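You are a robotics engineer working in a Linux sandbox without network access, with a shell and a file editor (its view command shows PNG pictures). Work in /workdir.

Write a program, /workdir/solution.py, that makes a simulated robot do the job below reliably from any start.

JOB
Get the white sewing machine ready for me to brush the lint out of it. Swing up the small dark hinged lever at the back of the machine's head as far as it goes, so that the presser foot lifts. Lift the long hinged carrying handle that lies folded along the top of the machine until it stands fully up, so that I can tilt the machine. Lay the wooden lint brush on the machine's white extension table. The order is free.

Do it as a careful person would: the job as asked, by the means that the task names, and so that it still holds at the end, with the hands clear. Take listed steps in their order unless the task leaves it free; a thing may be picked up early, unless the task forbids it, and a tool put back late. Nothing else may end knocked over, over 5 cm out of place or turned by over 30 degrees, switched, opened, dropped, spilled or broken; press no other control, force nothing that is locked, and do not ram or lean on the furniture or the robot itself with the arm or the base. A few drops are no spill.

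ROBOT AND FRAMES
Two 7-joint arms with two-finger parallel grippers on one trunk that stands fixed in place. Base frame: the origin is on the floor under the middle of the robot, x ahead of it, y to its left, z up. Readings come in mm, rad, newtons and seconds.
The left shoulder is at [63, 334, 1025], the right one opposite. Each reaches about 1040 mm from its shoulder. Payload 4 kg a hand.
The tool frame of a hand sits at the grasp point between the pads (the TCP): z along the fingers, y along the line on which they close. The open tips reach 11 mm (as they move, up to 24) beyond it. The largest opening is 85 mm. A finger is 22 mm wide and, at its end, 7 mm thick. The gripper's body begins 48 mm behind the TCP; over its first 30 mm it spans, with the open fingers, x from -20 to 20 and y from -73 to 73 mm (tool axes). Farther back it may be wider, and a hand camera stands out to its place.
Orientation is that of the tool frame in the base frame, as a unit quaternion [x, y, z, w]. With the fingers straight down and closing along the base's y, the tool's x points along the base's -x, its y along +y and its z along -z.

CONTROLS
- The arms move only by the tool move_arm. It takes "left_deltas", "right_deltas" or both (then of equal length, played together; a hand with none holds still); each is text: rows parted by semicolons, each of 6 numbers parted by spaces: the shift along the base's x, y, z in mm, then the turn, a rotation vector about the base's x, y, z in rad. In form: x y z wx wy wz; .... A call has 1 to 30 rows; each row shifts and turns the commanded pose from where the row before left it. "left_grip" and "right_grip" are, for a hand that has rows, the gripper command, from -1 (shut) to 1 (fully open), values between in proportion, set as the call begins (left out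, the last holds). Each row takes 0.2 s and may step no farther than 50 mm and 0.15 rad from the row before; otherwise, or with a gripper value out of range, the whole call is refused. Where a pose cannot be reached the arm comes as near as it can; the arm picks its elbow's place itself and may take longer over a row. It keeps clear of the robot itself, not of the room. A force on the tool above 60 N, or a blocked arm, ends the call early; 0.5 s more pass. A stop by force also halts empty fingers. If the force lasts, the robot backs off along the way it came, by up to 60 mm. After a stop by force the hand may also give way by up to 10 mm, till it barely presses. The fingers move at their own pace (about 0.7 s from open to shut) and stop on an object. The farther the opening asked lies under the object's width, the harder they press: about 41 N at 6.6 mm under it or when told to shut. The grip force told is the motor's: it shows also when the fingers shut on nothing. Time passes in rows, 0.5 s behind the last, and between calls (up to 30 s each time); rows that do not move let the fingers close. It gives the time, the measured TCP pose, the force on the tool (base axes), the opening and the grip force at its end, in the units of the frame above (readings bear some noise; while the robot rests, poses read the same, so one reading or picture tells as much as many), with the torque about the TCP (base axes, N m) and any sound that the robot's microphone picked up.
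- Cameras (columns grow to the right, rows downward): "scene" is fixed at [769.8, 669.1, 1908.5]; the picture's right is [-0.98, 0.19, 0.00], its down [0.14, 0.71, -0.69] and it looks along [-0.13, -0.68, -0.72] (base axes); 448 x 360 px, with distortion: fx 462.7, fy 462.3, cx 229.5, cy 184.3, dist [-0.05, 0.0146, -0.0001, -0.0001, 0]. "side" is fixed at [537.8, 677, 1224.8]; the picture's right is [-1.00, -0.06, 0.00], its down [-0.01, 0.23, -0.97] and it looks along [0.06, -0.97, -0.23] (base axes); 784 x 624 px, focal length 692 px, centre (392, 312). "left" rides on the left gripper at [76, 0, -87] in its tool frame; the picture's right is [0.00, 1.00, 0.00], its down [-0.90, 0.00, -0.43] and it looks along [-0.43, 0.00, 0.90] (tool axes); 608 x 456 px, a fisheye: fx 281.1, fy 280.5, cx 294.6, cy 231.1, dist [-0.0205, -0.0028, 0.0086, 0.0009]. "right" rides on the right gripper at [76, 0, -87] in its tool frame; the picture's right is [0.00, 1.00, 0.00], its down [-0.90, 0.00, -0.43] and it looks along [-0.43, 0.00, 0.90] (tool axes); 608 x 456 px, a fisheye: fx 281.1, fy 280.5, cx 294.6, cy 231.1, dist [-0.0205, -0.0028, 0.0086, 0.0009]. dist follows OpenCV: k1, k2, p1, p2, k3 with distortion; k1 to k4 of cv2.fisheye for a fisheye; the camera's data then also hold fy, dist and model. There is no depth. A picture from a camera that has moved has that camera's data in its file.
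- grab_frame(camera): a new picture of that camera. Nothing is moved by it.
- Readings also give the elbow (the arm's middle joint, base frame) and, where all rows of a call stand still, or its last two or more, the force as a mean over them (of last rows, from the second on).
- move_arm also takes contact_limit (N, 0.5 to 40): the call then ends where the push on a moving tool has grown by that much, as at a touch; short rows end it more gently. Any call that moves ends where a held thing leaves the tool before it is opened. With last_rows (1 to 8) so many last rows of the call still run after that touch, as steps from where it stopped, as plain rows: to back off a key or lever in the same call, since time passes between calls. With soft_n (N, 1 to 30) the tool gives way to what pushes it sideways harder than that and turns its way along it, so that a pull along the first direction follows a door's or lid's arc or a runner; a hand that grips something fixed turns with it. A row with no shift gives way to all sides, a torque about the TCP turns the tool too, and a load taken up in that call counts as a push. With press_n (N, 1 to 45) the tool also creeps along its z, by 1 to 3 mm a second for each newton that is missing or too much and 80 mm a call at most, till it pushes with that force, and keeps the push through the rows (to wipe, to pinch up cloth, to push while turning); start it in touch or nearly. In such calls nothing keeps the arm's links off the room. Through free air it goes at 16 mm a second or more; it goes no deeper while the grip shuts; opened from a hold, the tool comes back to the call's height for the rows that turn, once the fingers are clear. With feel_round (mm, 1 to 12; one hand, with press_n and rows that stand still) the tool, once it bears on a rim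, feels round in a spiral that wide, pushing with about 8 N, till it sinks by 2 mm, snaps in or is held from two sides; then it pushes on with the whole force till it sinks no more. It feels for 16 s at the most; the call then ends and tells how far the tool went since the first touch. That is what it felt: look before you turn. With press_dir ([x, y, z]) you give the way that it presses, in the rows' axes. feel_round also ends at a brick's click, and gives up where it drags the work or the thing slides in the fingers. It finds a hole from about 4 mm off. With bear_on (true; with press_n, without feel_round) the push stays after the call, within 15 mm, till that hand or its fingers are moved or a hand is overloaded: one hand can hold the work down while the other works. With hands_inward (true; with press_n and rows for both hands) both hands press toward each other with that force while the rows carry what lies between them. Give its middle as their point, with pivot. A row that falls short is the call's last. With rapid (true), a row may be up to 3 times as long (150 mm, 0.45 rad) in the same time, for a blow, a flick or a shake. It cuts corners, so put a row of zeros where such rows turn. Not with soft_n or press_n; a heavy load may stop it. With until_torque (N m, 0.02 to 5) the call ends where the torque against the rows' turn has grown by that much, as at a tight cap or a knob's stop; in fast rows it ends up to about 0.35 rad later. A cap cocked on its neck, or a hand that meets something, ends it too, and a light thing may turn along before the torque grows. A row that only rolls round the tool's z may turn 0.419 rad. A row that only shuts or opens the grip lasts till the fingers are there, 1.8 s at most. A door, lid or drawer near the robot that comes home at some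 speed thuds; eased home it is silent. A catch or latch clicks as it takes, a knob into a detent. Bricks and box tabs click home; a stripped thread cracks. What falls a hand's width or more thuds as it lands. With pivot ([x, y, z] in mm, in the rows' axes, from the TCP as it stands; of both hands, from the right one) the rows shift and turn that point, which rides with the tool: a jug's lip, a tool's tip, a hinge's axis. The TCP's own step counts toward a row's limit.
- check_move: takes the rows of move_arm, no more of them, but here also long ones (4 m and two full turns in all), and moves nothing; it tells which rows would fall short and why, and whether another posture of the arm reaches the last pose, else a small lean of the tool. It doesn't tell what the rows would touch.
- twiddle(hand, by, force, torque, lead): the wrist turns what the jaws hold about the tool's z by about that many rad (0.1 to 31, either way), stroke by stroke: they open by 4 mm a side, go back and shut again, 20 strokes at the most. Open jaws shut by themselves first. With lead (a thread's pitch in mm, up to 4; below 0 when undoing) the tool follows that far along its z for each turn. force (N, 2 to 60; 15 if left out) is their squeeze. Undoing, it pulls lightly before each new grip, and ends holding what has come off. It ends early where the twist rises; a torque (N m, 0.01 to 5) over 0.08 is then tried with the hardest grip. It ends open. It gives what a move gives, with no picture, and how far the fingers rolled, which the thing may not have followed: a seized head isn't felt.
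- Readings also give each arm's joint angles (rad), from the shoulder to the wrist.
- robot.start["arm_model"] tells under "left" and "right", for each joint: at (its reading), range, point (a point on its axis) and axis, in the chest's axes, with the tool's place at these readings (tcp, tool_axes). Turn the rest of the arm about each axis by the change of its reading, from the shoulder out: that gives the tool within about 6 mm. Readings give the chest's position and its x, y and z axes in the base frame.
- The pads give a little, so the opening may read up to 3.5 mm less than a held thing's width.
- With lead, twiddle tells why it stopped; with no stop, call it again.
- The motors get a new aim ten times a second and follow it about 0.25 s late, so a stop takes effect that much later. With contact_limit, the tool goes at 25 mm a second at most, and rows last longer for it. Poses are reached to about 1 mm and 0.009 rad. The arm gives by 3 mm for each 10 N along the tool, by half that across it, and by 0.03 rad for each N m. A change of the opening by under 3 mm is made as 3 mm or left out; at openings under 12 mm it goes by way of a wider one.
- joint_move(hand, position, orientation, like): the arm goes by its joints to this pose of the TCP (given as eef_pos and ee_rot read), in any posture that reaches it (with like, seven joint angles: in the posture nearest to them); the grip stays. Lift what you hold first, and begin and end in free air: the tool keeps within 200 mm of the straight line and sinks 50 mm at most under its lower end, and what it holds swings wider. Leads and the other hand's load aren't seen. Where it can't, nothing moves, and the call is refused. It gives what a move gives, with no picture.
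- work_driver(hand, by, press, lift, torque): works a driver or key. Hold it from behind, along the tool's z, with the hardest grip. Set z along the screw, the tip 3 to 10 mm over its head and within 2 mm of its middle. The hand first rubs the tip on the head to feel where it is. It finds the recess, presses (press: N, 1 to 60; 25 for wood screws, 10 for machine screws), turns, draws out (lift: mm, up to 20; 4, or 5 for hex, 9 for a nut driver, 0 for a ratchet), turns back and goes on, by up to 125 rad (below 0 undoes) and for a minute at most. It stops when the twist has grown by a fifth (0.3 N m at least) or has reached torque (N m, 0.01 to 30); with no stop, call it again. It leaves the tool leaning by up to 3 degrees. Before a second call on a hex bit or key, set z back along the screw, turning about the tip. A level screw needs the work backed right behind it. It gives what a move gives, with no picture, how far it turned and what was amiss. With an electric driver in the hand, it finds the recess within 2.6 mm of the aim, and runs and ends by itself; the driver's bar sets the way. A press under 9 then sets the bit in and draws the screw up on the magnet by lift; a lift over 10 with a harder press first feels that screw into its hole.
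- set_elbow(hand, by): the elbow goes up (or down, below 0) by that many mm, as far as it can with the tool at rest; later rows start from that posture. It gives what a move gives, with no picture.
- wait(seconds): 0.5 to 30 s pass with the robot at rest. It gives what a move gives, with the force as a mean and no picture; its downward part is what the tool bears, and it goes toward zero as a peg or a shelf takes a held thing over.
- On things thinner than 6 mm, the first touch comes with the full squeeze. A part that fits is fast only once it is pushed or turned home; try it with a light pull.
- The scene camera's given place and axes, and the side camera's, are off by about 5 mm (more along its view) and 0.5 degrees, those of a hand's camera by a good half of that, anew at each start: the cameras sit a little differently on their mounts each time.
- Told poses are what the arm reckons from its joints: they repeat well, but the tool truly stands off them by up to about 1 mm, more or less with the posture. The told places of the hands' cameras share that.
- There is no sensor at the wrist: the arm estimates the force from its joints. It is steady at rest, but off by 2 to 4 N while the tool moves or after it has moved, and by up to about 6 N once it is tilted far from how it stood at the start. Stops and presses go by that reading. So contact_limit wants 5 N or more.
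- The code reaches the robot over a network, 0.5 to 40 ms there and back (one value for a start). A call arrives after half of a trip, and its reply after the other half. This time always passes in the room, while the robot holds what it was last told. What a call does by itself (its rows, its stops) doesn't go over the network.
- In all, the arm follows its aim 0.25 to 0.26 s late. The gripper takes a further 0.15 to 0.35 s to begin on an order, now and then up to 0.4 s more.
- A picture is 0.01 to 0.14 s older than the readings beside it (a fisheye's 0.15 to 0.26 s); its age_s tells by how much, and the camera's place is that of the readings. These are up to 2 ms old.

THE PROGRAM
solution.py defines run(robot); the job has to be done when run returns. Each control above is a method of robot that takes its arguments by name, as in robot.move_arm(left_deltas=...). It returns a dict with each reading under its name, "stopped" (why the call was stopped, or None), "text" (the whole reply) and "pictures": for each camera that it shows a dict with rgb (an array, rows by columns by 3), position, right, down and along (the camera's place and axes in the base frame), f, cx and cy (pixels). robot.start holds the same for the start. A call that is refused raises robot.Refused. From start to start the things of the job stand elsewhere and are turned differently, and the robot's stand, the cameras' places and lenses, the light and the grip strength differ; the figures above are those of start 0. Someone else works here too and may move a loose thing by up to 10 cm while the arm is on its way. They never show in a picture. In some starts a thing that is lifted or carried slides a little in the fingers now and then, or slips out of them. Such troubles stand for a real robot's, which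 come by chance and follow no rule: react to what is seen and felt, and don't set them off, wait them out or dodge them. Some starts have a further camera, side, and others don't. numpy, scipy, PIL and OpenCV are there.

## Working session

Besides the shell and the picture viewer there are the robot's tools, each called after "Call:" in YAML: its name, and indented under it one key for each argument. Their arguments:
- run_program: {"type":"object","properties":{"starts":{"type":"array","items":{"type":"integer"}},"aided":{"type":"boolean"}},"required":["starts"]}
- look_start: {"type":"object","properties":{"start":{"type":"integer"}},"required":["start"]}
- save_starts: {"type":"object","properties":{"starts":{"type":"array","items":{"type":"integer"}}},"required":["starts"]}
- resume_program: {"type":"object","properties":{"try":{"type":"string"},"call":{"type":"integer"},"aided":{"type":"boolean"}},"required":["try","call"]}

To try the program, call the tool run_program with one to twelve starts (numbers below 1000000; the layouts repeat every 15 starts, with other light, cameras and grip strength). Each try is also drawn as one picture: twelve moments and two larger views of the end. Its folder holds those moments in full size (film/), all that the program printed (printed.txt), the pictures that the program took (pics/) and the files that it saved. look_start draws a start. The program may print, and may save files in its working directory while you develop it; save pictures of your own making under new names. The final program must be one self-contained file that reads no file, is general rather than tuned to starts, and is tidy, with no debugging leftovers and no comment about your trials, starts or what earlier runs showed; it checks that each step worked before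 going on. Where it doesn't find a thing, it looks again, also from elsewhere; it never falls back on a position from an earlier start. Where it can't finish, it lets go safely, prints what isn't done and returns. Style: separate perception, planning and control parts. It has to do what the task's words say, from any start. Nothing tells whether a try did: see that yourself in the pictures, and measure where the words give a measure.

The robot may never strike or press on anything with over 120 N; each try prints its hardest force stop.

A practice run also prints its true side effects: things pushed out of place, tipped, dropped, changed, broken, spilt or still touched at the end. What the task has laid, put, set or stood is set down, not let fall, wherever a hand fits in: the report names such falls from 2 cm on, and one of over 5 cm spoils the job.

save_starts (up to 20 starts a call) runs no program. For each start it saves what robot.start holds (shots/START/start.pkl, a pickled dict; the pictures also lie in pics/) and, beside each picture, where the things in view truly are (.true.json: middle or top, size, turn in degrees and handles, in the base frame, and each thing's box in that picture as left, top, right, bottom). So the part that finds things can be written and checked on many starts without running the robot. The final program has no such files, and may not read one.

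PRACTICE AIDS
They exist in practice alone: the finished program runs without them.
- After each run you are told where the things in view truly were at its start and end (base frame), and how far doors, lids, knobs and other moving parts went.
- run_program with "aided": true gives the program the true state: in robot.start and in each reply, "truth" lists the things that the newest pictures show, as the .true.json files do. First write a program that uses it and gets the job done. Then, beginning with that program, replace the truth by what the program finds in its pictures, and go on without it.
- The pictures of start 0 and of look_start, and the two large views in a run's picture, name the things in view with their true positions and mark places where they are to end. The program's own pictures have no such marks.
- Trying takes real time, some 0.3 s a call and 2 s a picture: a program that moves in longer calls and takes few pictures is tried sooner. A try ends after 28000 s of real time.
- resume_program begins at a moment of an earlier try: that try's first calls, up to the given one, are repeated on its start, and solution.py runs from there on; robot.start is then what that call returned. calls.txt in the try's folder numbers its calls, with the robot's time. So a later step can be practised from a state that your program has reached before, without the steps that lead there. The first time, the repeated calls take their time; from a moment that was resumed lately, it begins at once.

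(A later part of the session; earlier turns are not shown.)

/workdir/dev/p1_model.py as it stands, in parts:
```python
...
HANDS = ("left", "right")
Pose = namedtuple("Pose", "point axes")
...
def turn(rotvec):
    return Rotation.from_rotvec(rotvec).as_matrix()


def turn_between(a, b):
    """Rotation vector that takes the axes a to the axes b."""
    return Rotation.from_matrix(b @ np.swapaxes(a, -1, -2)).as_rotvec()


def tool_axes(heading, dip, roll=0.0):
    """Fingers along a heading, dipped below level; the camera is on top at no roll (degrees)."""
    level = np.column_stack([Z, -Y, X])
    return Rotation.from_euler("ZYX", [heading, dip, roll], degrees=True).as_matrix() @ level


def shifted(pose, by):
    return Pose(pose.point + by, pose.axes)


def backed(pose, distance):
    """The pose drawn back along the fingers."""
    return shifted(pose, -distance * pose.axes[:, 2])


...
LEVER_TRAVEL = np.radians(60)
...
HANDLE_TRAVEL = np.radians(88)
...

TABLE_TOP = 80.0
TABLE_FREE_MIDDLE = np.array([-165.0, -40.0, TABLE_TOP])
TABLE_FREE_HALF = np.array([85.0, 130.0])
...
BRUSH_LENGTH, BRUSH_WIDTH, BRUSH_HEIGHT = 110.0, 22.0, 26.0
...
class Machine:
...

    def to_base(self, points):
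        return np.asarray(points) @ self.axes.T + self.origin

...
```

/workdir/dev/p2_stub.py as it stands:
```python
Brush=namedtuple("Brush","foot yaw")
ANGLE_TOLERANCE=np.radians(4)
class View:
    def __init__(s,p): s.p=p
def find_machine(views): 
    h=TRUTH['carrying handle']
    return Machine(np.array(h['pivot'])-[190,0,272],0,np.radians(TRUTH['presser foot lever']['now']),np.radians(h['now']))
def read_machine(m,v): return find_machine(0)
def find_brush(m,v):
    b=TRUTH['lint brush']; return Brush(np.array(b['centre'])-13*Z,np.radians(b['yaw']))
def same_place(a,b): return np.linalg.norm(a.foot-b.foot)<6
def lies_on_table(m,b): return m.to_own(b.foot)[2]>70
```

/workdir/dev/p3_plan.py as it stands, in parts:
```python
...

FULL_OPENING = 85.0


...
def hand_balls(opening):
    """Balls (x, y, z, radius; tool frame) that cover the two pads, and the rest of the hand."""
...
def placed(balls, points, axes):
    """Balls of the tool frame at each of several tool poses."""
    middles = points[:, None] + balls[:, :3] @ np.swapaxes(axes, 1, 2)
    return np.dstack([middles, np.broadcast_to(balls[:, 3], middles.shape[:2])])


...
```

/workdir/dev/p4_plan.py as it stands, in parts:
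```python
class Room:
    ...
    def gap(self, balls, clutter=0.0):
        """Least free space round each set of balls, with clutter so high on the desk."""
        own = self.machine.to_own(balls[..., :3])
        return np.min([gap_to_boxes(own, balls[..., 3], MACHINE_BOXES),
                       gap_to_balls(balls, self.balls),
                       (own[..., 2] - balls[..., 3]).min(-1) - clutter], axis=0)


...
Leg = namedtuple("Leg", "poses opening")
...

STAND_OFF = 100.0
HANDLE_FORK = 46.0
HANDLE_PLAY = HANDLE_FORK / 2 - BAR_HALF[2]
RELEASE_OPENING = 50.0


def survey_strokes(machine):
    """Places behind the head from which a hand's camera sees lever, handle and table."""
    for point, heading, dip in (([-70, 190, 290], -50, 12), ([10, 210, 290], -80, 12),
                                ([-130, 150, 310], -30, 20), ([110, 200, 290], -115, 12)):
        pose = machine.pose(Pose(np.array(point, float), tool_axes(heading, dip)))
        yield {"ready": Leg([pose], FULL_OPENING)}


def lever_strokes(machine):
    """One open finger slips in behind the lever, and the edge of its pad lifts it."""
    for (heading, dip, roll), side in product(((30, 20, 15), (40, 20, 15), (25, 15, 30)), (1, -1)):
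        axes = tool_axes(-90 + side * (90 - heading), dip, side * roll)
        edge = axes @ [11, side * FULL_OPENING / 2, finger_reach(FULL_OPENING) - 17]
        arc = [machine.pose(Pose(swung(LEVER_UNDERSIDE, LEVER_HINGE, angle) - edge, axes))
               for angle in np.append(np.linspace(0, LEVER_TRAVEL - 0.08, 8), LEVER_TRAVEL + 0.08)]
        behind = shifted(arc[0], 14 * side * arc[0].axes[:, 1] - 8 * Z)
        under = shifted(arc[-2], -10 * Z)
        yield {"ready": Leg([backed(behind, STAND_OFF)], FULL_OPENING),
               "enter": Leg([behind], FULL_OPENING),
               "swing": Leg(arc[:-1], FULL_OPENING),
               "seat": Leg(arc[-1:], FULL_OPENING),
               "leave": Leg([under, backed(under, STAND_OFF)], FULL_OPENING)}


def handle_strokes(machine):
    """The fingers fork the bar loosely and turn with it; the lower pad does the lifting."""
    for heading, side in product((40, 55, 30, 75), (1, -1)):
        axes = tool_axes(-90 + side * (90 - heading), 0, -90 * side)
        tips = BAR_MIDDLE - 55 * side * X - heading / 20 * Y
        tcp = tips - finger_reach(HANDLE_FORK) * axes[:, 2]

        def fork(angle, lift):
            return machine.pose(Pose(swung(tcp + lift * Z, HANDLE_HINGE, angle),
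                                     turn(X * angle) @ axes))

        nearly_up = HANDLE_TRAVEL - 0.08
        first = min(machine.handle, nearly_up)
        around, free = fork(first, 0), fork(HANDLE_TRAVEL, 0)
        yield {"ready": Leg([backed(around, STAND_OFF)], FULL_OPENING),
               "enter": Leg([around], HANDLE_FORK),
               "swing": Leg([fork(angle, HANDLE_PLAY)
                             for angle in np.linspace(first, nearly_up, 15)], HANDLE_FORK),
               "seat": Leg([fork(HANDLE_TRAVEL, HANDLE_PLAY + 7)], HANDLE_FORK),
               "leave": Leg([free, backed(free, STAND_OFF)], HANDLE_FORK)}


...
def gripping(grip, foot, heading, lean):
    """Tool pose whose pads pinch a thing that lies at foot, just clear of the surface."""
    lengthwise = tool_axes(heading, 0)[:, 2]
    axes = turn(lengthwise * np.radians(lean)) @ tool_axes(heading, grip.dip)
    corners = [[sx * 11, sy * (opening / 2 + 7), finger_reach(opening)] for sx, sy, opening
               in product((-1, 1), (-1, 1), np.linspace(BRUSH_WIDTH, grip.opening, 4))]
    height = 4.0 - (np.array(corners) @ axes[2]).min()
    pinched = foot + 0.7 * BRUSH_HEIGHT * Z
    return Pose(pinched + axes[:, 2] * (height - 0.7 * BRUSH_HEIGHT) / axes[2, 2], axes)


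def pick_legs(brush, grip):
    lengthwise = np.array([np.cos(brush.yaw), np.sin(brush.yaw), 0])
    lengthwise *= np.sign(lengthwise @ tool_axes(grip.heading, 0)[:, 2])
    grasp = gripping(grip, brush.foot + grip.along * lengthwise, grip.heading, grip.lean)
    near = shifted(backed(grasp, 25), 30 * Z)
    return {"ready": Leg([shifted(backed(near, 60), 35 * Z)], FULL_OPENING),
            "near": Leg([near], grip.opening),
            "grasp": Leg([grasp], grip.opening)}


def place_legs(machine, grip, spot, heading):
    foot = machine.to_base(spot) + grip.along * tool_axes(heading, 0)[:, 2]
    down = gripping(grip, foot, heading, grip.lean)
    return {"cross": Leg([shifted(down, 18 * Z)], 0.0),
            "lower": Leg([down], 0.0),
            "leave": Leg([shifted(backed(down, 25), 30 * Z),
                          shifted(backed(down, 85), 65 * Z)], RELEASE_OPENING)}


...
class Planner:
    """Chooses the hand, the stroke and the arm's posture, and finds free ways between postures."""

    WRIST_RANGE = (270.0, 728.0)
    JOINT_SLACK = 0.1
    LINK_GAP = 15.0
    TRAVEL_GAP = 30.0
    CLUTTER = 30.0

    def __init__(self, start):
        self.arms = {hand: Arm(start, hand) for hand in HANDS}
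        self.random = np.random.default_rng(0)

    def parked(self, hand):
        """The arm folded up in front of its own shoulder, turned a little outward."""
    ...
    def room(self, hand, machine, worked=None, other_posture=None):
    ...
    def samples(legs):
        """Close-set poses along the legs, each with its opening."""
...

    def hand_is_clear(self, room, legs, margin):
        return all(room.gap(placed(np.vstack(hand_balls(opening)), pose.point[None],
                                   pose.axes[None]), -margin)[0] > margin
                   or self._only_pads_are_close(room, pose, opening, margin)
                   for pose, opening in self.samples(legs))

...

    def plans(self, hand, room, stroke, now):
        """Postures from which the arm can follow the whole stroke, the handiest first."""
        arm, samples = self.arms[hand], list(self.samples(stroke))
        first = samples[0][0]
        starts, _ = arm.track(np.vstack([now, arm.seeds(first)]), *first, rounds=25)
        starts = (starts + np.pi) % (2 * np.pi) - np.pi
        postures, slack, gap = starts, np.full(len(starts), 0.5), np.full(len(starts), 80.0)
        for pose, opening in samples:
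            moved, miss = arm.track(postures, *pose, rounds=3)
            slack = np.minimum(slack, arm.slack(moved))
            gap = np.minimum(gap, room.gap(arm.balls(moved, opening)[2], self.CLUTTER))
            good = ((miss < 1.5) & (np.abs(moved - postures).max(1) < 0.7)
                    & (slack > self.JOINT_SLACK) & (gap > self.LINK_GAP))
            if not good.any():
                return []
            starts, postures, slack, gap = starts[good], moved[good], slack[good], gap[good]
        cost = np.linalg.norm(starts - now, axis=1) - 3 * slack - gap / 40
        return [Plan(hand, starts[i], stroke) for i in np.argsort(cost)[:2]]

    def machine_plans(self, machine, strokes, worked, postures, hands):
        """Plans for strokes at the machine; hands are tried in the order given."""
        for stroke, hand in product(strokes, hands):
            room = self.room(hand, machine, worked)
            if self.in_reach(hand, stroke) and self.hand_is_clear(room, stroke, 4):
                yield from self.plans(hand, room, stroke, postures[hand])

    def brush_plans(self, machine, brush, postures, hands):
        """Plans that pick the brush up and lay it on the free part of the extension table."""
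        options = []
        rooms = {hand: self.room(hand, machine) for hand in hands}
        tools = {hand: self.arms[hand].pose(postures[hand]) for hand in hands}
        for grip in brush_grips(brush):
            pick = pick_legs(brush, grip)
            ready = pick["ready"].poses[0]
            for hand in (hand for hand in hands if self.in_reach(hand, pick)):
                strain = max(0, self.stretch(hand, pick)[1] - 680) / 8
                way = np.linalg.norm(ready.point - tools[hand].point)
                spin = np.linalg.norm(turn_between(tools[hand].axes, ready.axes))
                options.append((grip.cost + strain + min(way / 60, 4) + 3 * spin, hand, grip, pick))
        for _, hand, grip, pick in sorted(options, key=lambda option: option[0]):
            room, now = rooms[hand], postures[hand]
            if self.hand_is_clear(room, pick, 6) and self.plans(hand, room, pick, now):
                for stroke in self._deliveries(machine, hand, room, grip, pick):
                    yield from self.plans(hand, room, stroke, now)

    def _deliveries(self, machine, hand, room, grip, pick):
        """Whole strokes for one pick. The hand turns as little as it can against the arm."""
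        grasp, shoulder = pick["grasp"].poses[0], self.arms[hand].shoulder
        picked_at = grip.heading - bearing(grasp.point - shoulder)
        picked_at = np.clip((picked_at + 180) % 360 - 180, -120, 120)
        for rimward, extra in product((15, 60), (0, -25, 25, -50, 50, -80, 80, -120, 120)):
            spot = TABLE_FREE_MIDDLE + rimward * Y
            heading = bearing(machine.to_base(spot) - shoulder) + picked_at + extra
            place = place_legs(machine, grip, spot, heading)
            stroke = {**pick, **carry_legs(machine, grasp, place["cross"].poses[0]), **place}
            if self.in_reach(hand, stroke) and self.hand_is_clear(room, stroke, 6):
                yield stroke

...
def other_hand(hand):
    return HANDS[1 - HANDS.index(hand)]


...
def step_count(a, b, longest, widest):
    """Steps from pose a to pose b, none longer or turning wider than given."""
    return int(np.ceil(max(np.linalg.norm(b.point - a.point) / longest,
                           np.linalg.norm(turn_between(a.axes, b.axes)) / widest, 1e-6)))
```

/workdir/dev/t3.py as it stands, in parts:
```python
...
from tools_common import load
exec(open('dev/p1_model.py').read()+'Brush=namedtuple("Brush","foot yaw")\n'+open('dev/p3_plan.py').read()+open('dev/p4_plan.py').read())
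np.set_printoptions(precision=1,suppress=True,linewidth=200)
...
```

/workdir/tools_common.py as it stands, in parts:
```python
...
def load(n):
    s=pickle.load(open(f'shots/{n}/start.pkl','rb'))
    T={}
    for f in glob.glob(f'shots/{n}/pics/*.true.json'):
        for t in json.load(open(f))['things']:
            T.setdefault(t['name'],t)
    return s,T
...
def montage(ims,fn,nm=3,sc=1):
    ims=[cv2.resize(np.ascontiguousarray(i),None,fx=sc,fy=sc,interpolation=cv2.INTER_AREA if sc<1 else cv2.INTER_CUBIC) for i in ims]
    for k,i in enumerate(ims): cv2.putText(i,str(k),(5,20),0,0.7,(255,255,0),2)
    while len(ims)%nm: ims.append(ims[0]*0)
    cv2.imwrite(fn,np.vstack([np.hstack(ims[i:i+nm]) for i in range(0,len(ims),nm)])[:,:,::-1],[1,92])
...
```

View /workdir/v/a.jpg

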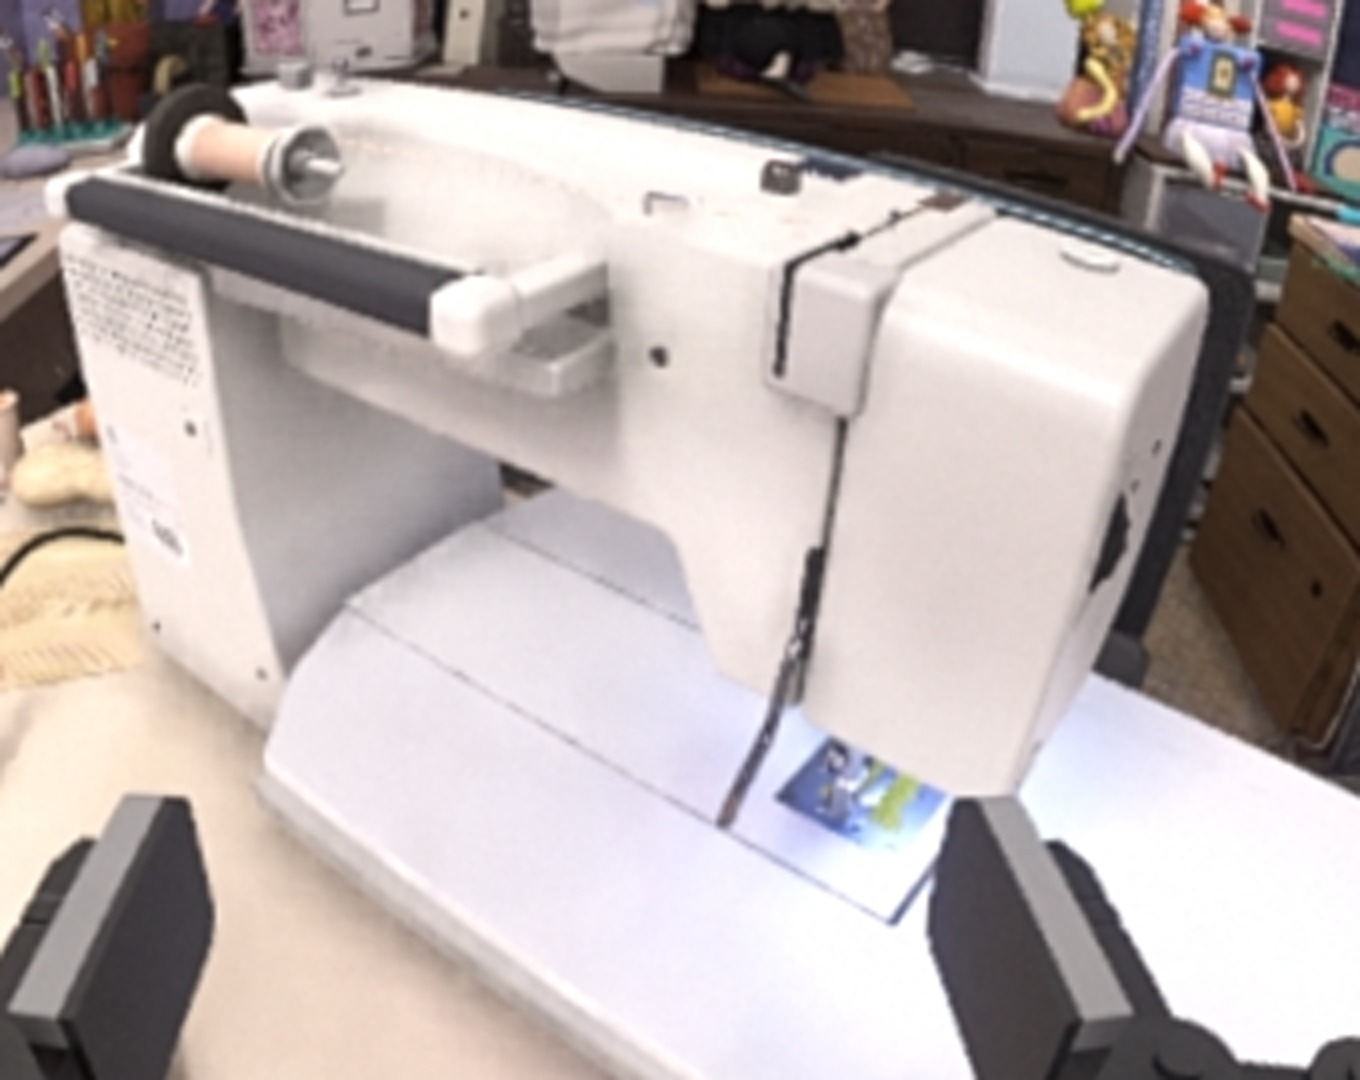

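```bash
cd /workdir && cat > dev/t6.py <<'EOF'
import sys; sys.path[:0]=['.']
from tools_common import *
s,T=load(3)
for k,v in T.items(): print(k,{a:b for a,b in v.items() if a not in('name','box')})
ims=[]
for n in range(15):
    s,T=load(n); o=np.array(T['carrying handle']['pivot'])-[190,0,272]
    print(n,o,np.array(T['lint brush']['centre'])-o,T['lint brush']['yaw'],list(s['pictures']),s['left_eef_pos'],s['right_eef_pos'])
    ims.append(s['pictures']['scene']['rgb'])
montage(ims[:12],'v/a.jpg',4,1)
EOF
python dev/t6.py
```

```text
presser foot lever {'centre': [594.0, -126.0, 904.0], 'handles': [[595.0, -117.0, 884.0]], 'moves': 'turns', 'axis': [1.0, 0.0, 0.0], 'pivot': [593.0, -144.0, 945.0], 'now': 0.5, 'shut_open': [0.0, 60.0]}
carrying handle {'centre': [792.0, -103.0, 1022.0], 'handles': [[794.0, -98.0, 1022.0]], 'moves': 'turns', 'axis': [1.0, 0.0, 0.0], 'pivot': [790.0, -150.0, 1022.0], 'now': -0.0, 'shut_open': [0.0, 88.0]}
lint brush {'centre': [885.0, 67.0, 763.0], 'size': [110.0, 22.0, 26.0], 'yaw': -55.0, 'tilt': 0, 'foot_top_z': [750.0, 776.0]}
extension table top {'top': [450.0, -190.0, 830.0], 'size': [170.0, 220.0], 'yaw': 180.0}
start-stop key {'centre': [555.0, -215.0, 1041.0], 'handles': [[555.0, -215.0, 1044.0]], 'moves': 'slides', 'axis': [0.0, 0.0, -1.0], 'now': -0.0, 'shut_open': [0.0, 2.0]}
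foot pressure wheel {'centre': [537.0, -152.0, 993.0], 'handles': [[516.0, -152.0, 993.0]], 'moves': 'turns', 'axis': [0.0, -1.0, 0.0], 'pivot': [537.0, -152.0, 993.0], 'now': 0.0, 'shut_open': [0.0, 90.0]}
thread tension knob {'centre': [649.0, -200.0, 1044.0], 'handles': [[649.0, -200.0, 1045.0]], 'moves': 'turns', 'axis': [0.0, 0.0, 1.0], 'pivot': [649.0, -200.0, 1040.0], 'now': 60.0, 'shut_open': [0.0, 120.0]}
presser foot {'centre': [582.0, -177.0, 860.0], 'moves': 'slides', 'axis': [0.0, 0.0, 1.0], 'now': 0.1, 'shut_open': [0.0, 9.0]}
0 [ 700. -250.  750.] [ -2. 207.  13.] -11.0 ['scene', 'right', 'left', 'side'] [367.3, 81.9, 1189.6] [309.0, -215.2, 1218.2]
1 [ 750. -200.  750.] [261. 238.  13.] 164.0 ['scene', 'right', 'left', 'side'] [362.4, 101.1, 1189.9] [329.1, -181.4, 1189.9]
2 [ 550. -100.  750.] [255. 298.  13.] -53.0 ['scene', 'right', 'left', 'side'] [358.1, 112.8, 1190.6] [348.5, -141.5, 1189.9]
3 [ 600. -150.  750.] [285. 217.  13.] -55.0 ['scene', 'right', 'left', 'side'] [361.8, 100.8, 1213.3] [312.8, -207.6, 1218.3]
4 [ 650. -300.  750.] [241. 204.  13.] -172.0 ['scene', 'right', 'left', 'side'] [457.9, 40.5, 1190.1] [354.7, -292.4, 1189.9]
5 [ 700. -250.  750.] [206. 248.  13.] -26.0 ['scene', 'right', 'left', 'side'] [458.5, 29.5, 1189.8] [388.3, -246.8, 1189.7]
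6 [ 650. -100.  750.] [169. 239.  13.] -18.0 ['scene', 'right', 'left', 'side'] [360.6, 108.3, 1190.3] [342.7, -155.8, 1210.3]
7 [ 750. -450.  750.] [109. 229.  13.] -37.0 ['scene', 'right', 'left', 'side'] [458.5, -33.8, 1190.8] [328.0, -433.0, 1220.3]
8 [ 600. -150.  750.] [  0. 195.  13.] -37.0 ['scene', 'right', 'left', 'side'] [371.1, 62.7, 1190.0] [373.2, -268.9, 1190.1]
9 [ 600. -150.  750.] [271. 300.  13.] -13.0 ['scene', 'right', 'left', 'side'] [363.3, 98.4, 1189.9] [378.0, -262.6, 1189.9]
10 [ 700. -150.  750.] [ 22. 201.  13.] 45.0 ['scene', 'right', 'left', 'side'] [366.0, 86.9, 1190.0] [321.9, -195.3, 1189.7]
11 [ 750. -400.  750.] [131. 307.  13.] -8.0 ['scene', 'right', 'left', 'side'] [459.7, 25.4, 1190.4] [311.6, -338.4, 1245.2]
12 [ 700. -350.  750.] [162. 241.  13.] 13.0 ['scene', 'right', 'left', 'side'] [375.5, -13.5, 1238.8] [329.8, -320.2, 1190.1]
13 [ 600. -350.  750.] [218. 200.  13.] -149.0 ['scene', 'right', 'left', 'side'] [459.3, 20.2, 1190.0] [313.8, -336.7, 1250.7]
14 [ 550. -300.  750.] [218. 189.  13.] 93.0 ['scene', 'right', 'left', 'side'] [458.6, -30.6, 1189.9] [320.3, -330.4, 1223.5]
```

View /workdir/v/a.jpg

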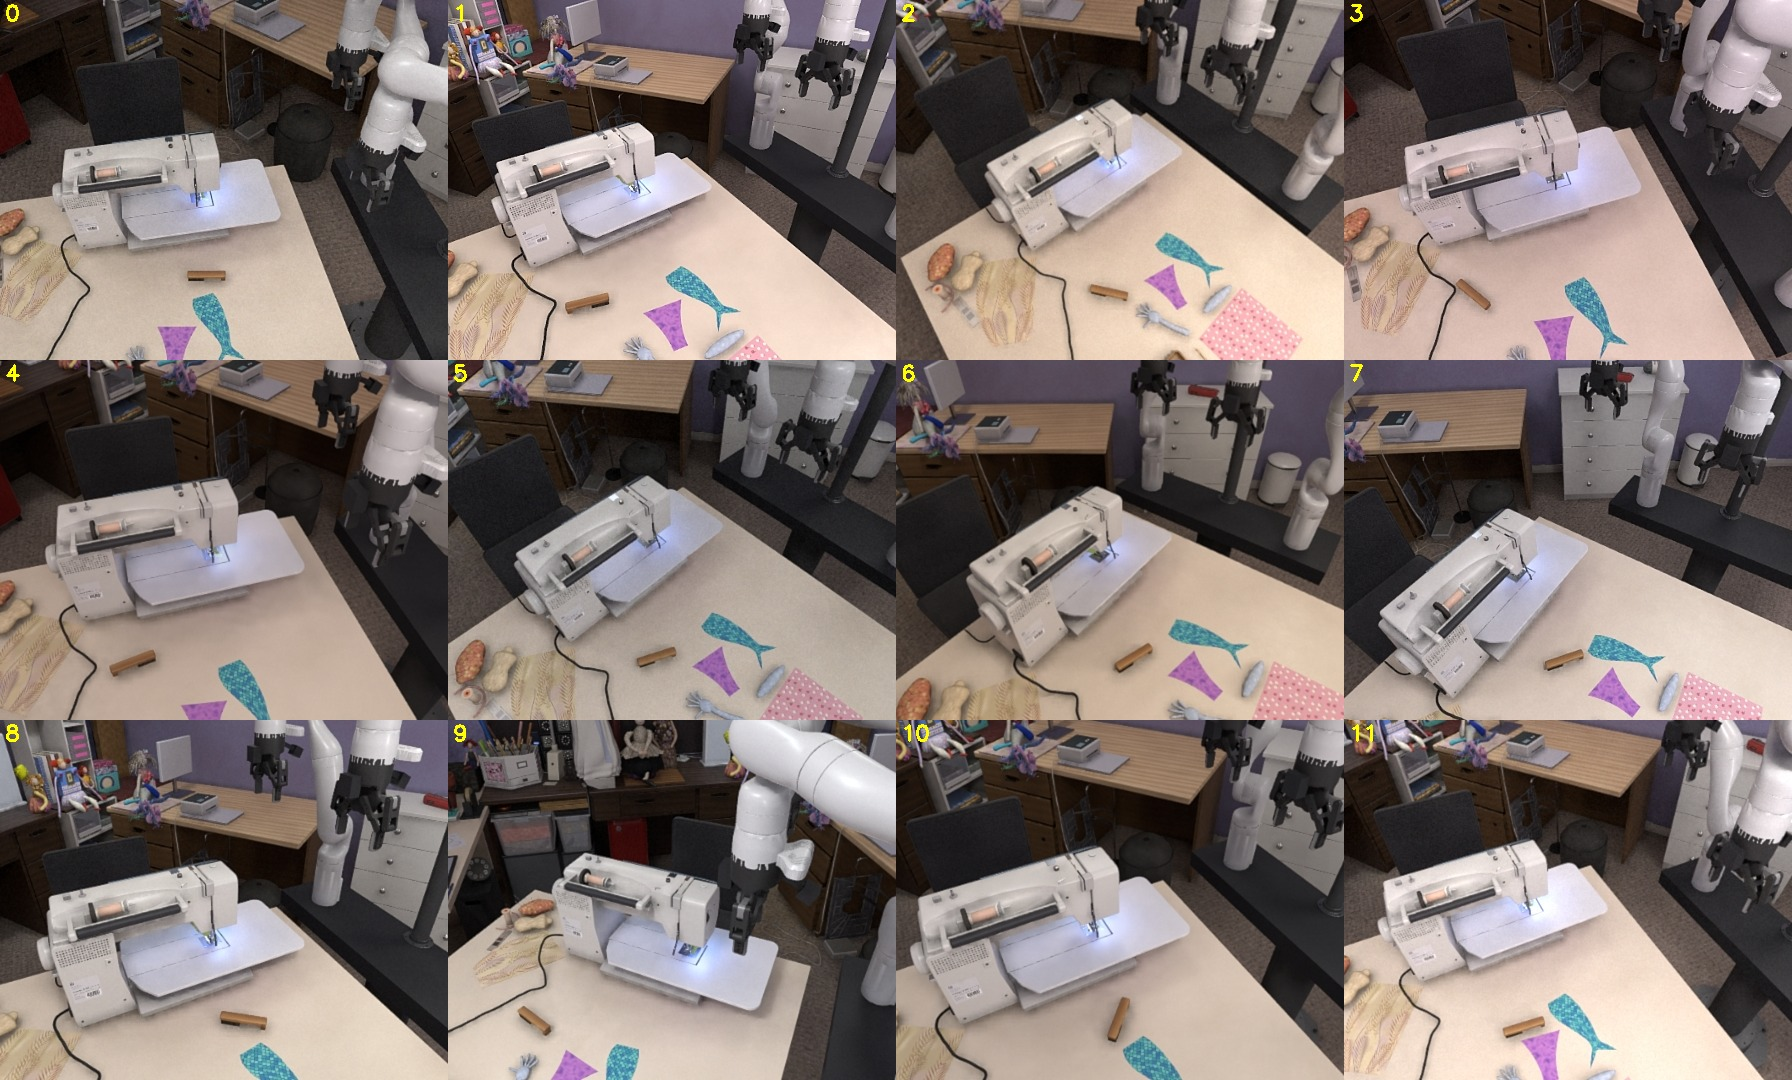

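```bash
cd /workdir && python - <<'EOF'
import re
p=open('dev/p4_plan.py').read()
a=p.index('def survey_strokes'); b=p.index('def lever_strokes')
p=p[:a]+'''def viewpoints(machine, places):
    for point, heading, dip in places:
        pose = machine.pose(Pose(np.array(point, float), tool_axes(heading, dip)))
        yield {"ready": Leg([pose], FULL_OPENING)}


def survey_strokes(machine):
    """Places behind the head from which a hand's camera sees the lever and the handle."""
    return viewpoints(machine, (([-60, 165, 350], -55, 28), ([20, 190, 350], -80, 28),
                                ([-130, 130, 360], -35, 30), ([110, 190, 350], -110, 28)))


def lookout_strokes(machine):
    """Places from which a hand's camera sees the desk behind the machine, and the table."""
    return viewpoints(machine, (([30, 250, 220], 0, 45), ([-170, 130, 260], -45, 65),
                                ([150, 220, 220], 30, 50), ([-50, 330, 220], 0, 70)))


'''+p[b:]
p=p.replace("np.append(np.linspace(0, LEVER_TRAVEL - 0.08, 8), LEVER_TRAVEL + 0.08)]","np.append(np.linspace(0, LEVER_TRAVEL - SHORT_OF_STOP, 8),\n                                      LEVER_TRAVEL + SHORT_OF_STOP)]")
p=p.replace("nearly_up = HANDLE_TRAVEL - 0.08","nearly_up = HANDLE_TRAVEL - SHORT_OF_STOP")
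p=p.replace("HANDLE_PLAY + 7)","HANDLE_PLAY + 12)")
p=p.replace("STAND_OFF = 100.0\n","STAND_OFF = 100.0\nSHORT_OF_STOP = 0.14\n")
a=p.index('    def hand_is_clear'); b=p.index('    def plans')
p=p[:a]+'''    def hand_is_clear(self, room, legs):
        """The pads may come close to things; the rest of the hand has to keep a gap."""
        for pose, opening in self.samples(legs):
            pads, rest = (room.gap(placed(balls, pose.point[None], pose.axes[None]))[0]
                          for balls in hand_balls(opening))
            if pads < 0 or rest < self.HAND_GAP:
                return False
        return True

'''+p[b:]
p=p.replace("hand_is_clear(room, stroke, 4)","hand_is_clear(room, stroke)").replace("hand_is_clear(room, stroke, 6)","hand_is_clear(room, stroke)").replace("hand_is_clear(room, pick, 6)","hand_is_clear(room, pick)")
p=p.replace("    LINK_GAP = 15.0\n","    HAND_GAP = 7.0\n    LINK_GAP = 15.0\n")
p=p.replace("height = 4.0 - (np.array(corners)","height = TIP_CLEARANCE - (np.array(corners)").replace("RELEASE_OPENING = 50.0\n","RELEASE_OPENING = 50.0\nTIP_CLEARANCE = 5.0\n")
open('dev/p4_plan.py','w').write(p)
EOF
cat dev/t3.py
```

```text
import sys,time; sys.path[:0]=['.']
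from tools_common import load
exec(open('dev/p1_model.py').read()+'Brush=namedtuple("Brush","foot yaw")\n'+open('dev/p3_plan.py').read()+open('dev/p4_plan.py').read())
np.set_printoptions(precision=1,suppress=True,linewidth=200)
for n in range(15):
    s,T=load(n); m=Machine(np.array(T['carrying handle']['pivot'])-[190,0,272],0)
    b=Brush(np.array(T['lint brush']['centre'])-13*Z,np.radians(T['lint brush']['yaw']))
    P=Planner(s); q={h:np.array(s[h+'_joint angles']) for h in HANDS}; hands=['right','left']; out=f'{n:2d}'
    for name in ['survey','lever','handle','brush','survey']:
        t=time.time()
        if name=='brush': g=P.brush_plans(m,b,q,hands)
        else: st=list(globals()[name+'_strokes'](m)); g=P.machine_plans(m,st,name,q,hands)
        p=next(g,None)
        if p is None: out+=f' | {name} NONE'; continue
        o=other_hand(p.hand); r0=P.route(o,P.room(o,m,None,q[p.hand]),q[o],P.parked(o)); q[o]=P.parked(o)
        r=P.route(p.hand,P.room(p.hand,m),q[p.hand],p.posture)
        qq=p.posture[None]
        for pose,_ in P.samples(p.stroke): qq,_=P.arms[p.hand].track(qq,*pose,rounds=3)
        trav=np.abs(p.posture-q[p.hand]).max()
        q[p.hand]=qq[0]; hands=[p.hand,o]
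        if name=='lever': m.lever=LEVER_TRAVEL
        if name=='handle': m.handle=HANDLE_TRAVEL
        if name=='brush':
            g=p.stroke['grasp'].poses[0]; d=p.stroke['lower'].poses[0]
            info='dip %.0f head %.0f(%.0f) lean %.1f ->%.0f %s'%(np.degrees(np.arcsin(-g.axes[2,2])),bearing(g.axes[:,2]),np.degrees(b.yaw),g.axes[2,1],bearing(d.axes[:,2]),m.to_own(d.point).round())
        else: info=[i for i,x in enumerate(st) if x is p.stroke][0]
        out+=f' | {name[:3]} {p.hand[0]} {info} r{r0 and len(r0)}{r and len(r)} d{trav:.1f} {time.time()-t:.1f}s'
    print(out)
```

```bash
cd /workdir && cat > dev/p5_control.py <<'EOF'
# ======================================================================================
# Control
# ======================================================================================

class Setback(Exception):
    """An attempt did not work out; the hand is empty and clear, and the step may be retried."""


class Body:
    """The robot's controls, in terms of poses."""

    MAX_ROWS = 30

    def __init__(self, robot):
        self.robot, self.reading = robot, robot.start

    def pose(self, hand):
        return Pose(np.array(self.reading[f"{hand}_eef_pos"]),
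                    Rotation.from_quat(self.reading[f"{hand}_ee_rot"]).as_matrix())

    def distance(self, hand, pose):
        return np.linalg.norm(self.pose(hand).point - pose.point)

    def postures(self):
        return {hand: np.array(self.reading[f"{hand}_joint angles"]) for hand in HANDS}

    def opening(self, hand):
        return self.reading[f"{hand}_width"]

    def look(self, camera):
        """A new view. A hand rests first, as its pictures are older than their readings."""
        if camera in HANDS:
            self.reading = self.robot.wait(seconds=0.5)
        return View(self.robot.grab_frame(camera=camera)["pictures"][camera])

    def grip(self, hand, opening):
        self._play(hand, [np.zeros(6)], opening)

    def move(self, hand, leg, step=15.0, feel=None):
        """Follows a leg in rows of at most step mm; False if something stopped it early."""
        rows, last = [], self.pose(hand)
        for pose in leg.poses:
            count = step_count(last, pose, step, 0.07)
            change = np.append(pose.point - last.point, turn_between(last.axes, pose.axes))
            rows += [change / count] * count
            last = pose
        options = {} if feel is None else {"contact_limit": feel}
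        return all(self._play(hand, rows[i:i + self.MAX_ROWS], leg.opening, **options)
                   for i in range(0, len(rows), self.MAX_ROWS))

    def ease(self, hand, leg, feel):
        """Creeps along a leg up to a touch. Only a stop that repeats counts as one."""
        for _ in range(5):
            before = self.pose(hand)
            if self.move(hand, leg, 0.8, feel) or self.distance(hand, before) < 1.5:
                return

    def _play(self, hand, rows, opening, **options):
        options[f"{hand}_deltas"] = "; ".join(" ".join(f"{v:.5f}" for v in row) for row in rows)
        options[f"{hand}_grip"] = float(2 * opening / FULL_OPENING - 1)
        return self._call(self.robot.move_arm, **options)

    def move_joints(self, hand, pose, posture):
        return self._call(self.robot.joint_move, hand=hand, position=pose.point.tolist(),
                          orientation=Rotation.from_matrix(pose.axes).as_quat().tolist(),
                          like=posture.tolist())

    def _call(self, control, **arguments):
        """False if the robot declines the call or is stopped in it."""
        try:
            self.reading = control(**arguments)
        except self.robot.Refused:
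            return False
        return not self.reading["stopped"]


class Job:
    """The three steps, each one checked by sight and retried if it did not work."""

    ROUNDS = 2
    ATTEMPTS = 4
    BUMP = 12.0
    TOUCH = 5.0
    SET_DOWN = 8.0

    def __init__(self, robot):
        self.body, self.planner = Body(robot), Planner(robot.start)
        self.fixed_cameras = [name for name in robot.start["pictures"] if name not in HANDS]
        self.machine, self.hand = None, "right"
        self.brush_is_laid = False

    # ----- the whole job

    def undone(self):
        """The steps that are not known to be done, by what is still amiss."""
        steps = {}
        if not (self.machine and self.machine.lever_is_up):
            steps["the presser foot lever is not fully up"] = self.raise_lever
        if not (self.machine and self.machine.handle_is_up):
            steps["the carrying handle is not fully up"] = self.raise_handle
        if not self.brush_is_laid:
            steps["the lint brush does not lie on the extension table"] = self.lay_brush
        return steps

    def do(self):
        self.locate_machine()
        self.survey()
        for _ in range(self.ROUNDS):
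            for step in self.undone().values():
                self.persist(step)
            self.review()
            if not self.undone():
                return

    def persist(self, step):
        for _ in range(self.ATTEMPTS):
            try:
                return step()
            except Setback as setback:
                print(f"Setback: {setback}.")

    def review(self):
        """Takes the hand clear and sees whether everything still holds."""
        self.survey()
        brush = self.spot_brush()
        if brush:
            self.brush_is_laid = lies_on_table(self.machine, brush)

    # ----- getting about

    def hands(self):
        return [self.hand, other_hand(self.hand)]

    def travel(self, hand, goal, pose=None):
        """Takes an arm to a posture through free air; False if no way is found."""
        arm = self.planner.arms[hand]
        postures = self.body.postures()
        room = self.planner.room(hand, self.machine, other_posture=postures[other_hand(hand)])
        route = self.planner.route(hand, room, postures[hand], goal)
        if route is None:
            return False
        stops = np.vstack([np.linspace(a, b, 2 + int(np.abs(b - a).max() / 1.2))[1:]
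                           for a, b in zip([postures[hand]] + route, route)])
        poses = [arm.pose(stop) for stop in stops[:-1]] + [pose or arm.pose(goal)]
        return all(self.body.move_joints(hand, *stop) for stop in zip(poses, stops))

    def park(self, hand):
        parked = self.planner.parked(hand)
        return np.abs(self.body.postures()[hand] - parked).max() < 0.2 or self.travel(hand, parked)

    def get_ready(self, plans, purpose):
        """Goes to the start of the first plan that can be reached, and returns its stroke."""
        for plan in islice(plans, 8):
            if (self.park(other_hand(plan.hand))
                    and self.travel(plan.hand, plan.posture, plan.stroke["ready"].poses[0])):
                self.hand = plan.hand
                return plan.stroke
        raise Setback(f"no arm finds a free way to the {purpose}")

    def get_ready_at_machine(self, strokes, part):
        plans = self.planner.machine_plans(self.machine, strokes, part,
                                           self.body.postures(), self.hands())
        return self.get_ready(plans, part)

    def get_ready_at_brush(self, brush):
        plans = self.planner.brush_plans(self.machine, brush, self.body.postures(), self.hands())
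        return self.get_ready(plans, "brush")

    def retrace(self, stroke, first, stopped):
        """Goes back from where the leg named stopped was cut short to the leg named first."""
        names = list(stroke)
        passed = [pose for name in names[names.index(first):names.index(stopped)]
                  for pose in stroke[name].poses]
        poses, opening = stroke[stopped]
        passed += poses[:np.argmin([self.body.distance(self.hand, pose) for pose in poses])]
        self.body.move(self.hand, Leg(passed[::-1], opening), 8)

    # ----- looking

    def views_from(self, strokes):
        """Goes to one viewpoint after another, as far as they can be reached, and looks."""
        for stroke in strokes:
            try:
                self.get_ready_at_machine([stroke], "viewpoint")
            except Setback:
                continue
            yield self.body.look(self.hand)

    def spot_machine(self):
        for camera in self.fixed_cameras + self.hands():
            machine = find_machine(self.body.look(camera))
            if machine:
                self.machine = machine
                return True
        return False

    def locate_machine(self):
        """Finds the machine roughly; while none sees it, the hands lift their cameras' gaze."""
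        for _ in range(self.ATTEMPTS):
            if self.spot_machine():
                return
            for hand in HANDS:
                point, axes = self.body.pose(hand)
                raised = Pose(point + 30 * (X + Z), turn(-0.2 * Y) @ axes)
                self.body.move(hand, Leg([raised], FULL_OPENING), feel=self.BUMP)
        raise Setback("the sewing machine is nowhere to be seen")

    def survey(self):
        """Reads the machine's place and its two angles from close by."""
        for _ in range(self.ROUNDS):
            for view in self.views_from(survey_strokes(self.machine)):
                machine = read_machine(self.machine, view)
                if machine:
                    self.machine = machine
                    return
                believed = self.machine.origin
                if self.spot_machine() and np.linalg.norm(self.machine.origin - believed) > 40:
                    break
        raise Setback("the machine cannot be made out from close by")

    def spot_brush(self):
        cameras = [self.hand] + self.fixed_cameras + [other_hand(self.hand)]
        return first_found(find_brush(self.machine, self.body.look(name)) for name in cameras)

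    def search_brush(self):
        brush = self.spot_brush() or first_found(
            find_brush(self.machine, view) for view in self.views_from(lookout_strokes(self.machine)))
        if not brush:
            raise Setback("the brush is nowhere to be seen")
        return brush

    # ----- the hinged parts

    def raise_lever(self):
        self.swing_up("lever", lever_strokes)
        if not self.machine.lever_is_up:
            raise Setback("the lever did not stay fully up")

    def raise_handle(self):
        self.swing_up("handle", handle_strokes)
        if not self.machine.handle_is_up:
            raise Setback("the handle did not stay fully up")

    def swing_up(self, part, strokes):
        """Aims by a close look, swings the part up, eases it against its stop and looks again."""
        body = self.body
        self.get_ready_at_machine(strokes(self.machine), part)
        machine = align_machine(self.machine, body.look(self.hand))
        if machine:
            self.machine = machine
        else:
            self.survey()
        stroke = self.get_ready_at_machine(strokes(self.machine), part)
        if not body.move(self.hand, stroke["enter"], 4, self.BUMP):
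            self.retrace(stroke, "ready", "enter")
        elif (body.move(self.hand, stroke["swing"], 4, self.BUMP)
              or body.distance(self.hand, stroke["swing"].poses[-1]) < 10):
            body.ease(self.hand, stroke["seat"], self.TOUCH)
            body.move(self.hand, stroke["leave"], 8)
        else:
            self.retrace(stroke, "ready", "swing")
        body.grip(self.hand, FULL_OPENING)
        self.survey()

    # ----- the brush

    def lay_brush(self):
        brush = self.search_brush()
        if not lies_on_table(self.machine, brush):
            self.deliver_brush(self.pick_brush(brush))
            brush = self.search_brush()
        self.brush_is_laid = lies_on_table(self.machine, brush)
        if not self.brush_is_laid:
            raise Setback("the brush did not end up well on the table")

    def holds_brush(self):
        return 0.5 * BRUSH_WIDTH < self.body.opening(self.hand) < 1.6 * BRUSH_WIDTH

    def pick_brush(self, brush):
        """Looks twice more on the way down, grips, and returns the stroke to go on with."""
        body = self.body
        self.get_ready_at_brush(brush)
        brush = self.search_brush()
        stroke = self.get_ready_at_brush(brush)
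        body.move(self.hand, stroke["near"])
        if not same_place(brush, find_brush(self.machine, body.look(self.hand))):
            trouble = "the brush is no longer where it was seen"
        elif not body.move(self.hand, stroke["grasp"], 4, self.BUMP):
            trouble = "the fingers met something on their way to the brush"
        else:
            body.grip(self.hand, SHUT)
            if self.holds_brush():
                return stroke
            trouble = "the fingers missed the brush"
            body.grip(self.hand, stroke["grasp"].opening)
        self.retrace(stroke, "ready", "grasp")
        body.grip(self.hand, FULL_OPENING)
        raise Setback(trouble)

    def deliver_brush(self, stroke):
        """Carries the brush to the table. If its way is blocked, it is put back where it lay."""
        paces = (("lift", 6, None), ("carry", 14, None), ("rise", 10, None), ("cross", 5, self.BUMP))
        for name, step, feel in (pace for pace in paces if pace[0] in stroke):
            arrived = self.body.move(self.hand, stroke[name], step, feel)
            if not self.holds_brush():
                self.draw_off(SHUT)
                raise Setback("the brush slipped out of the fingers")
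            if not arrived:
                self.retrace(stroke, "lift", name)
                self.set_down(stroke["grasp"].poses[0])
                raise Setback("the brush met something on its way")
        self.set_down(stroke["lower"].poses[0])

    def set_down(self, pose):
        self.body.ease(self.hand, Leg([shifted(pose, -12 * Z)], SHUT), self.SET_DOWN)
        opening = RELEASE_OPENING if self.holds_brush() else SHUT
        self.body.grip(self.hand, opening)
        self.draw_off(opening)

    def draw_off(self, opening):
        self.body.move(self.hand, Leg(way_up(self.body.pose(self.hand)), opening), 10)
        self.body.grip(self.hand, FULL_OPENING)


def first_found(findings):
    return next(filter(None, findings), None)


def run(robot):
    job = Job(robot)
    try:
        job.do()
    except (Setback, robot.Refused) as reason:
        print(f"Giving up: {reason}.")
    for shortfall in job.undone():
        print(f"Not done: {shortfall}.")
EOF
python - <<'EOF'
p=open('/workdir/dev/p4_plan.py').read()
p=p.replace('''def pick_legs(brush, grip):''','''def way_up(pose):
    """From a grip on a lying thing to just over it, and on to where the camera sees all of it."""
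    return [shifted(backed(pose, 25), 30 * Z), shifted(backed(pose, 85), 65 * Z)]


def pick_legs(brush, grip):''')
p=p.replace('''    near = shifted(backed(grasp, 25), 30 * Z)
    return {"ready": Leg([shifted(backed(near, 60), 35 * Z)], FULL_OPENING),''','''    near, ready = way_up(grasp)
    return {"ready": Leg([ready], FULL_OPENING),''')
p=p.replace('''Leg([shifted(backed(down, 25), 30 * Z),
                          shifted(backed(down, 85), 65 * Z)], RELEASE_OPENING)}''','''Leg(way_up(down), RELEASE_OPENING)}''')
p=p.replace("], 0.0)","], SHUT)")
open('/workdir/dev/p4_plan.py','w').write(p)
p=open('/workdir/dev/p3_plan.py').read()
p=p.replace("FULL_OPENING = 85.0\n","SHUT, FULL_OPENING = 0.0, 85.0\n")
open('/workdir/dev/p3_plan.py','w').write(p)
p=open('/workdir/dev/p1_model.py').read()
p=p.replace('''    def to_base(self, points):''','''    @property
    def lever_is_up(self):
        return self.lever > LEVER_TRAVEL - ANGLE_TOLERANCE

    @property
    def handle_is_up(self):
        return self.handle > HANDLE_TRAVEL - ANGLE_TOLERANCE

    def to_base(self, points):''')
p=p.replace("TABLE_TOP = 80.0\n","ANGLE_TOLERANCE = np.radians(4)\n\nTABLE_TOP = 80.0\n")
open('/workdir/dev/p1_model.py','w').write(p)
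open('/workdir/dev/p2_stub.py','a').write("def align_machine(m,v): return find_machine(0)\n")
EOF
cat > dev/p8_cal.py <<'EOF'
_review=Job.review; _loc=Job.locate_machine
def _tour(self):
    for v in self.views_from(list(survey_strokes(self.machine))[1:]): pass
def _l(self): _loc(self); _tour(self); [0 for v in self.views_from(lookout_strokes(self.machine))]
def _r(self): _tour(self); _review(self); [self.body.look(c) for c in self.fixed_cameras]
Job.review=_r; Job.locate_machine=_l
EOF
python dev/t3.py; cat dev/p1_model.py dev/p2_stub.py dev/p3_plan.py dev/p4_plan.py dev/p5_control.py dev/p8_cal.py dev/p9_debug.py > solution.py; python -c "import solution"
```

```text
 0 | sur r 0 r11 d4.1 0.1s | lev r 0 r11 d2.5 0.1s | han r 0 r11 d2.0 0.1s | bru r dip 80 head -11(-11) lean 0.0 ->-54 [-166.  -23.  111.] r12 d0.8 0.5s | sur r 0 r12 d0.9 0.0s
 1 | sur l 0 r11 d1.4 0.0s | lev l 0 r12 d1.5 0.1s | han r 0 r12 d1.6 0.3s | bru l dip 30 head -16(164) lean 0.0 ->-46 [-176.  -14.  107.] r11 d1.4 0.4s | sur l 0 r11 d0.8 0.0s
 2 | sur r 0 r11 d4.2 0.0s | lev r 0 r11 d3.4 0.1s | han r 0 r11 d2.0 0.1s | bru l dip 65 head -53(-53) lean -0.0 ->-73 [-167.  -19.  112.] r11 d1.3 0.5s | sur l 0 r11 d1.7 0.0s
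 3 | sur r 0 r11 d4.2 0.0s | lev r 0 r11 d1.0 0.1s | han r 0 r11 d1.9 0.1s | bru l dip 42 head -55(-55) lean 0.0 ->-91 [-165.  -12.  110.] r11 d1.5 0.4s | sur l 0 r11 d0.5 0.0s
 4 | sur r 0 r11 d3.3 0.0s | lev r 0 r11 d1.2 0.1s | han r 0 r11 d2.0 0.1s | bru r dip 52 head 8(-172) lean -0.0 ->-32 [-174.  -20.  111.] r12 d0.7 0.4s | sur r 0 r11 d1.0 0.0s
 5 | sur r 0 r11 d4.0 0.0s | lev r 0 r11 d2.5 0.1s | han r 0 r11 d2.0 0.1s | bru l dip 42 head -26(-26) lean 0.0 ->-57 [-172.  -14.  110.] r11 d1.2 0.4s | sur l 0 r11 d0.8 0.0s
 6 | sur l 0 r11 d1.5 0.0s | lev l 0 r12 d2.0 0.1s | han l 0 r12 d0.8 0.2s | bru l dip 65 head -18(-18) lean 0.0 ->-51 [-169.  -20.  112.] r12 d0.8 0.4s | sur l 0 r12 d1.5 0.1s
 7 | sur r 0 r11 d1.0 0.0s | lev r 0 r12 d1.6 0.2s | han r 0 r11 d1.2 0.1s | bru r dip 52 head -37(-37) lean 0.0 ->-60 [-170.  -16.  111.] r12 d1.4 0.5s | sur r 0 r11 d0.5 0.0s
 8 | sur r 0 r12 d4.4 0.1s | lev r 0 r11 d1.0 0.1s | han r 0 r11 d1.9 0.1s | bru r dip 80 head -37(-37) lean 0.0 ->-50 [-166.  -23.  111.] r12 d0.8 0.5s | sur r 0 r12 d1.0 0.0s
 9 | sur r 0 r12 d4.3 0.1s | lev r 0 r11 d1.0 0.1s | han r 0 r11 d1.9 0.1s | bru l dip 65 head -13(-13) lean -0.0 ->-54 [-169.  -20.  112.] r11 d1.3 0.4s | sur l 0 r12 d1.3 0.0s
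10 | sur l 0 r11 d1.5 0.0s | lev l 0 r12 d1.8 0.1s | han r 0 r12 d1.6 0.3s | bru r dip 65 head 45(45) lean 0.0 ->33 [-170.  -29.  112.] r12 d0.9 0.5s | sur l 0 r11 d1.1 0.0s
11 | sur r 0 r11 d4.2 0.0s | lev r 0 r11 d1.4 0.1s | han r 0 r11 d1.6 0.1s | bru r dip 52 head -8(-8) lean 0.0 ->-35 [-173.  -19.  111.] r12 d0.8 0.4s | sur r 0 r11 d0.9 0.0s
12 | sur r 0 r11 d4.1 0.1s | lev r 0 r11 d1.9 0.1s | han r 0 r11 d2.0 0.1s | bru r dip 65 head 13(13) lean 0.0 ->-8 [-171.  -24.  112.] r12 d0.7 0.5s | sur r 0 r12 d1.7 0.0s
13 | sur r 0 r11 d3.5 0.0s | lev r 0 r11 d1.3 0.1s | han r 0 r11 d2.0 0.1s | bru r dip 65 head 31(-149) lean -0.0 ->11 [-171.  -26.  112.] r11 d2.4 0.4s | sur r 0 r12 d2.2 0.2s
14 | sur r 0 r11 d3.5 0.0s | lev r 0 r11 d1.2 0.1s | han r 0 r11 d2.0 0.1s | bru l dip 42 head -87(93) lean -0.0 ->-94 [-164.  -12.  110.] r11 d1.6 0.5s | sur l 0 r11 d0.7 0.0s
```

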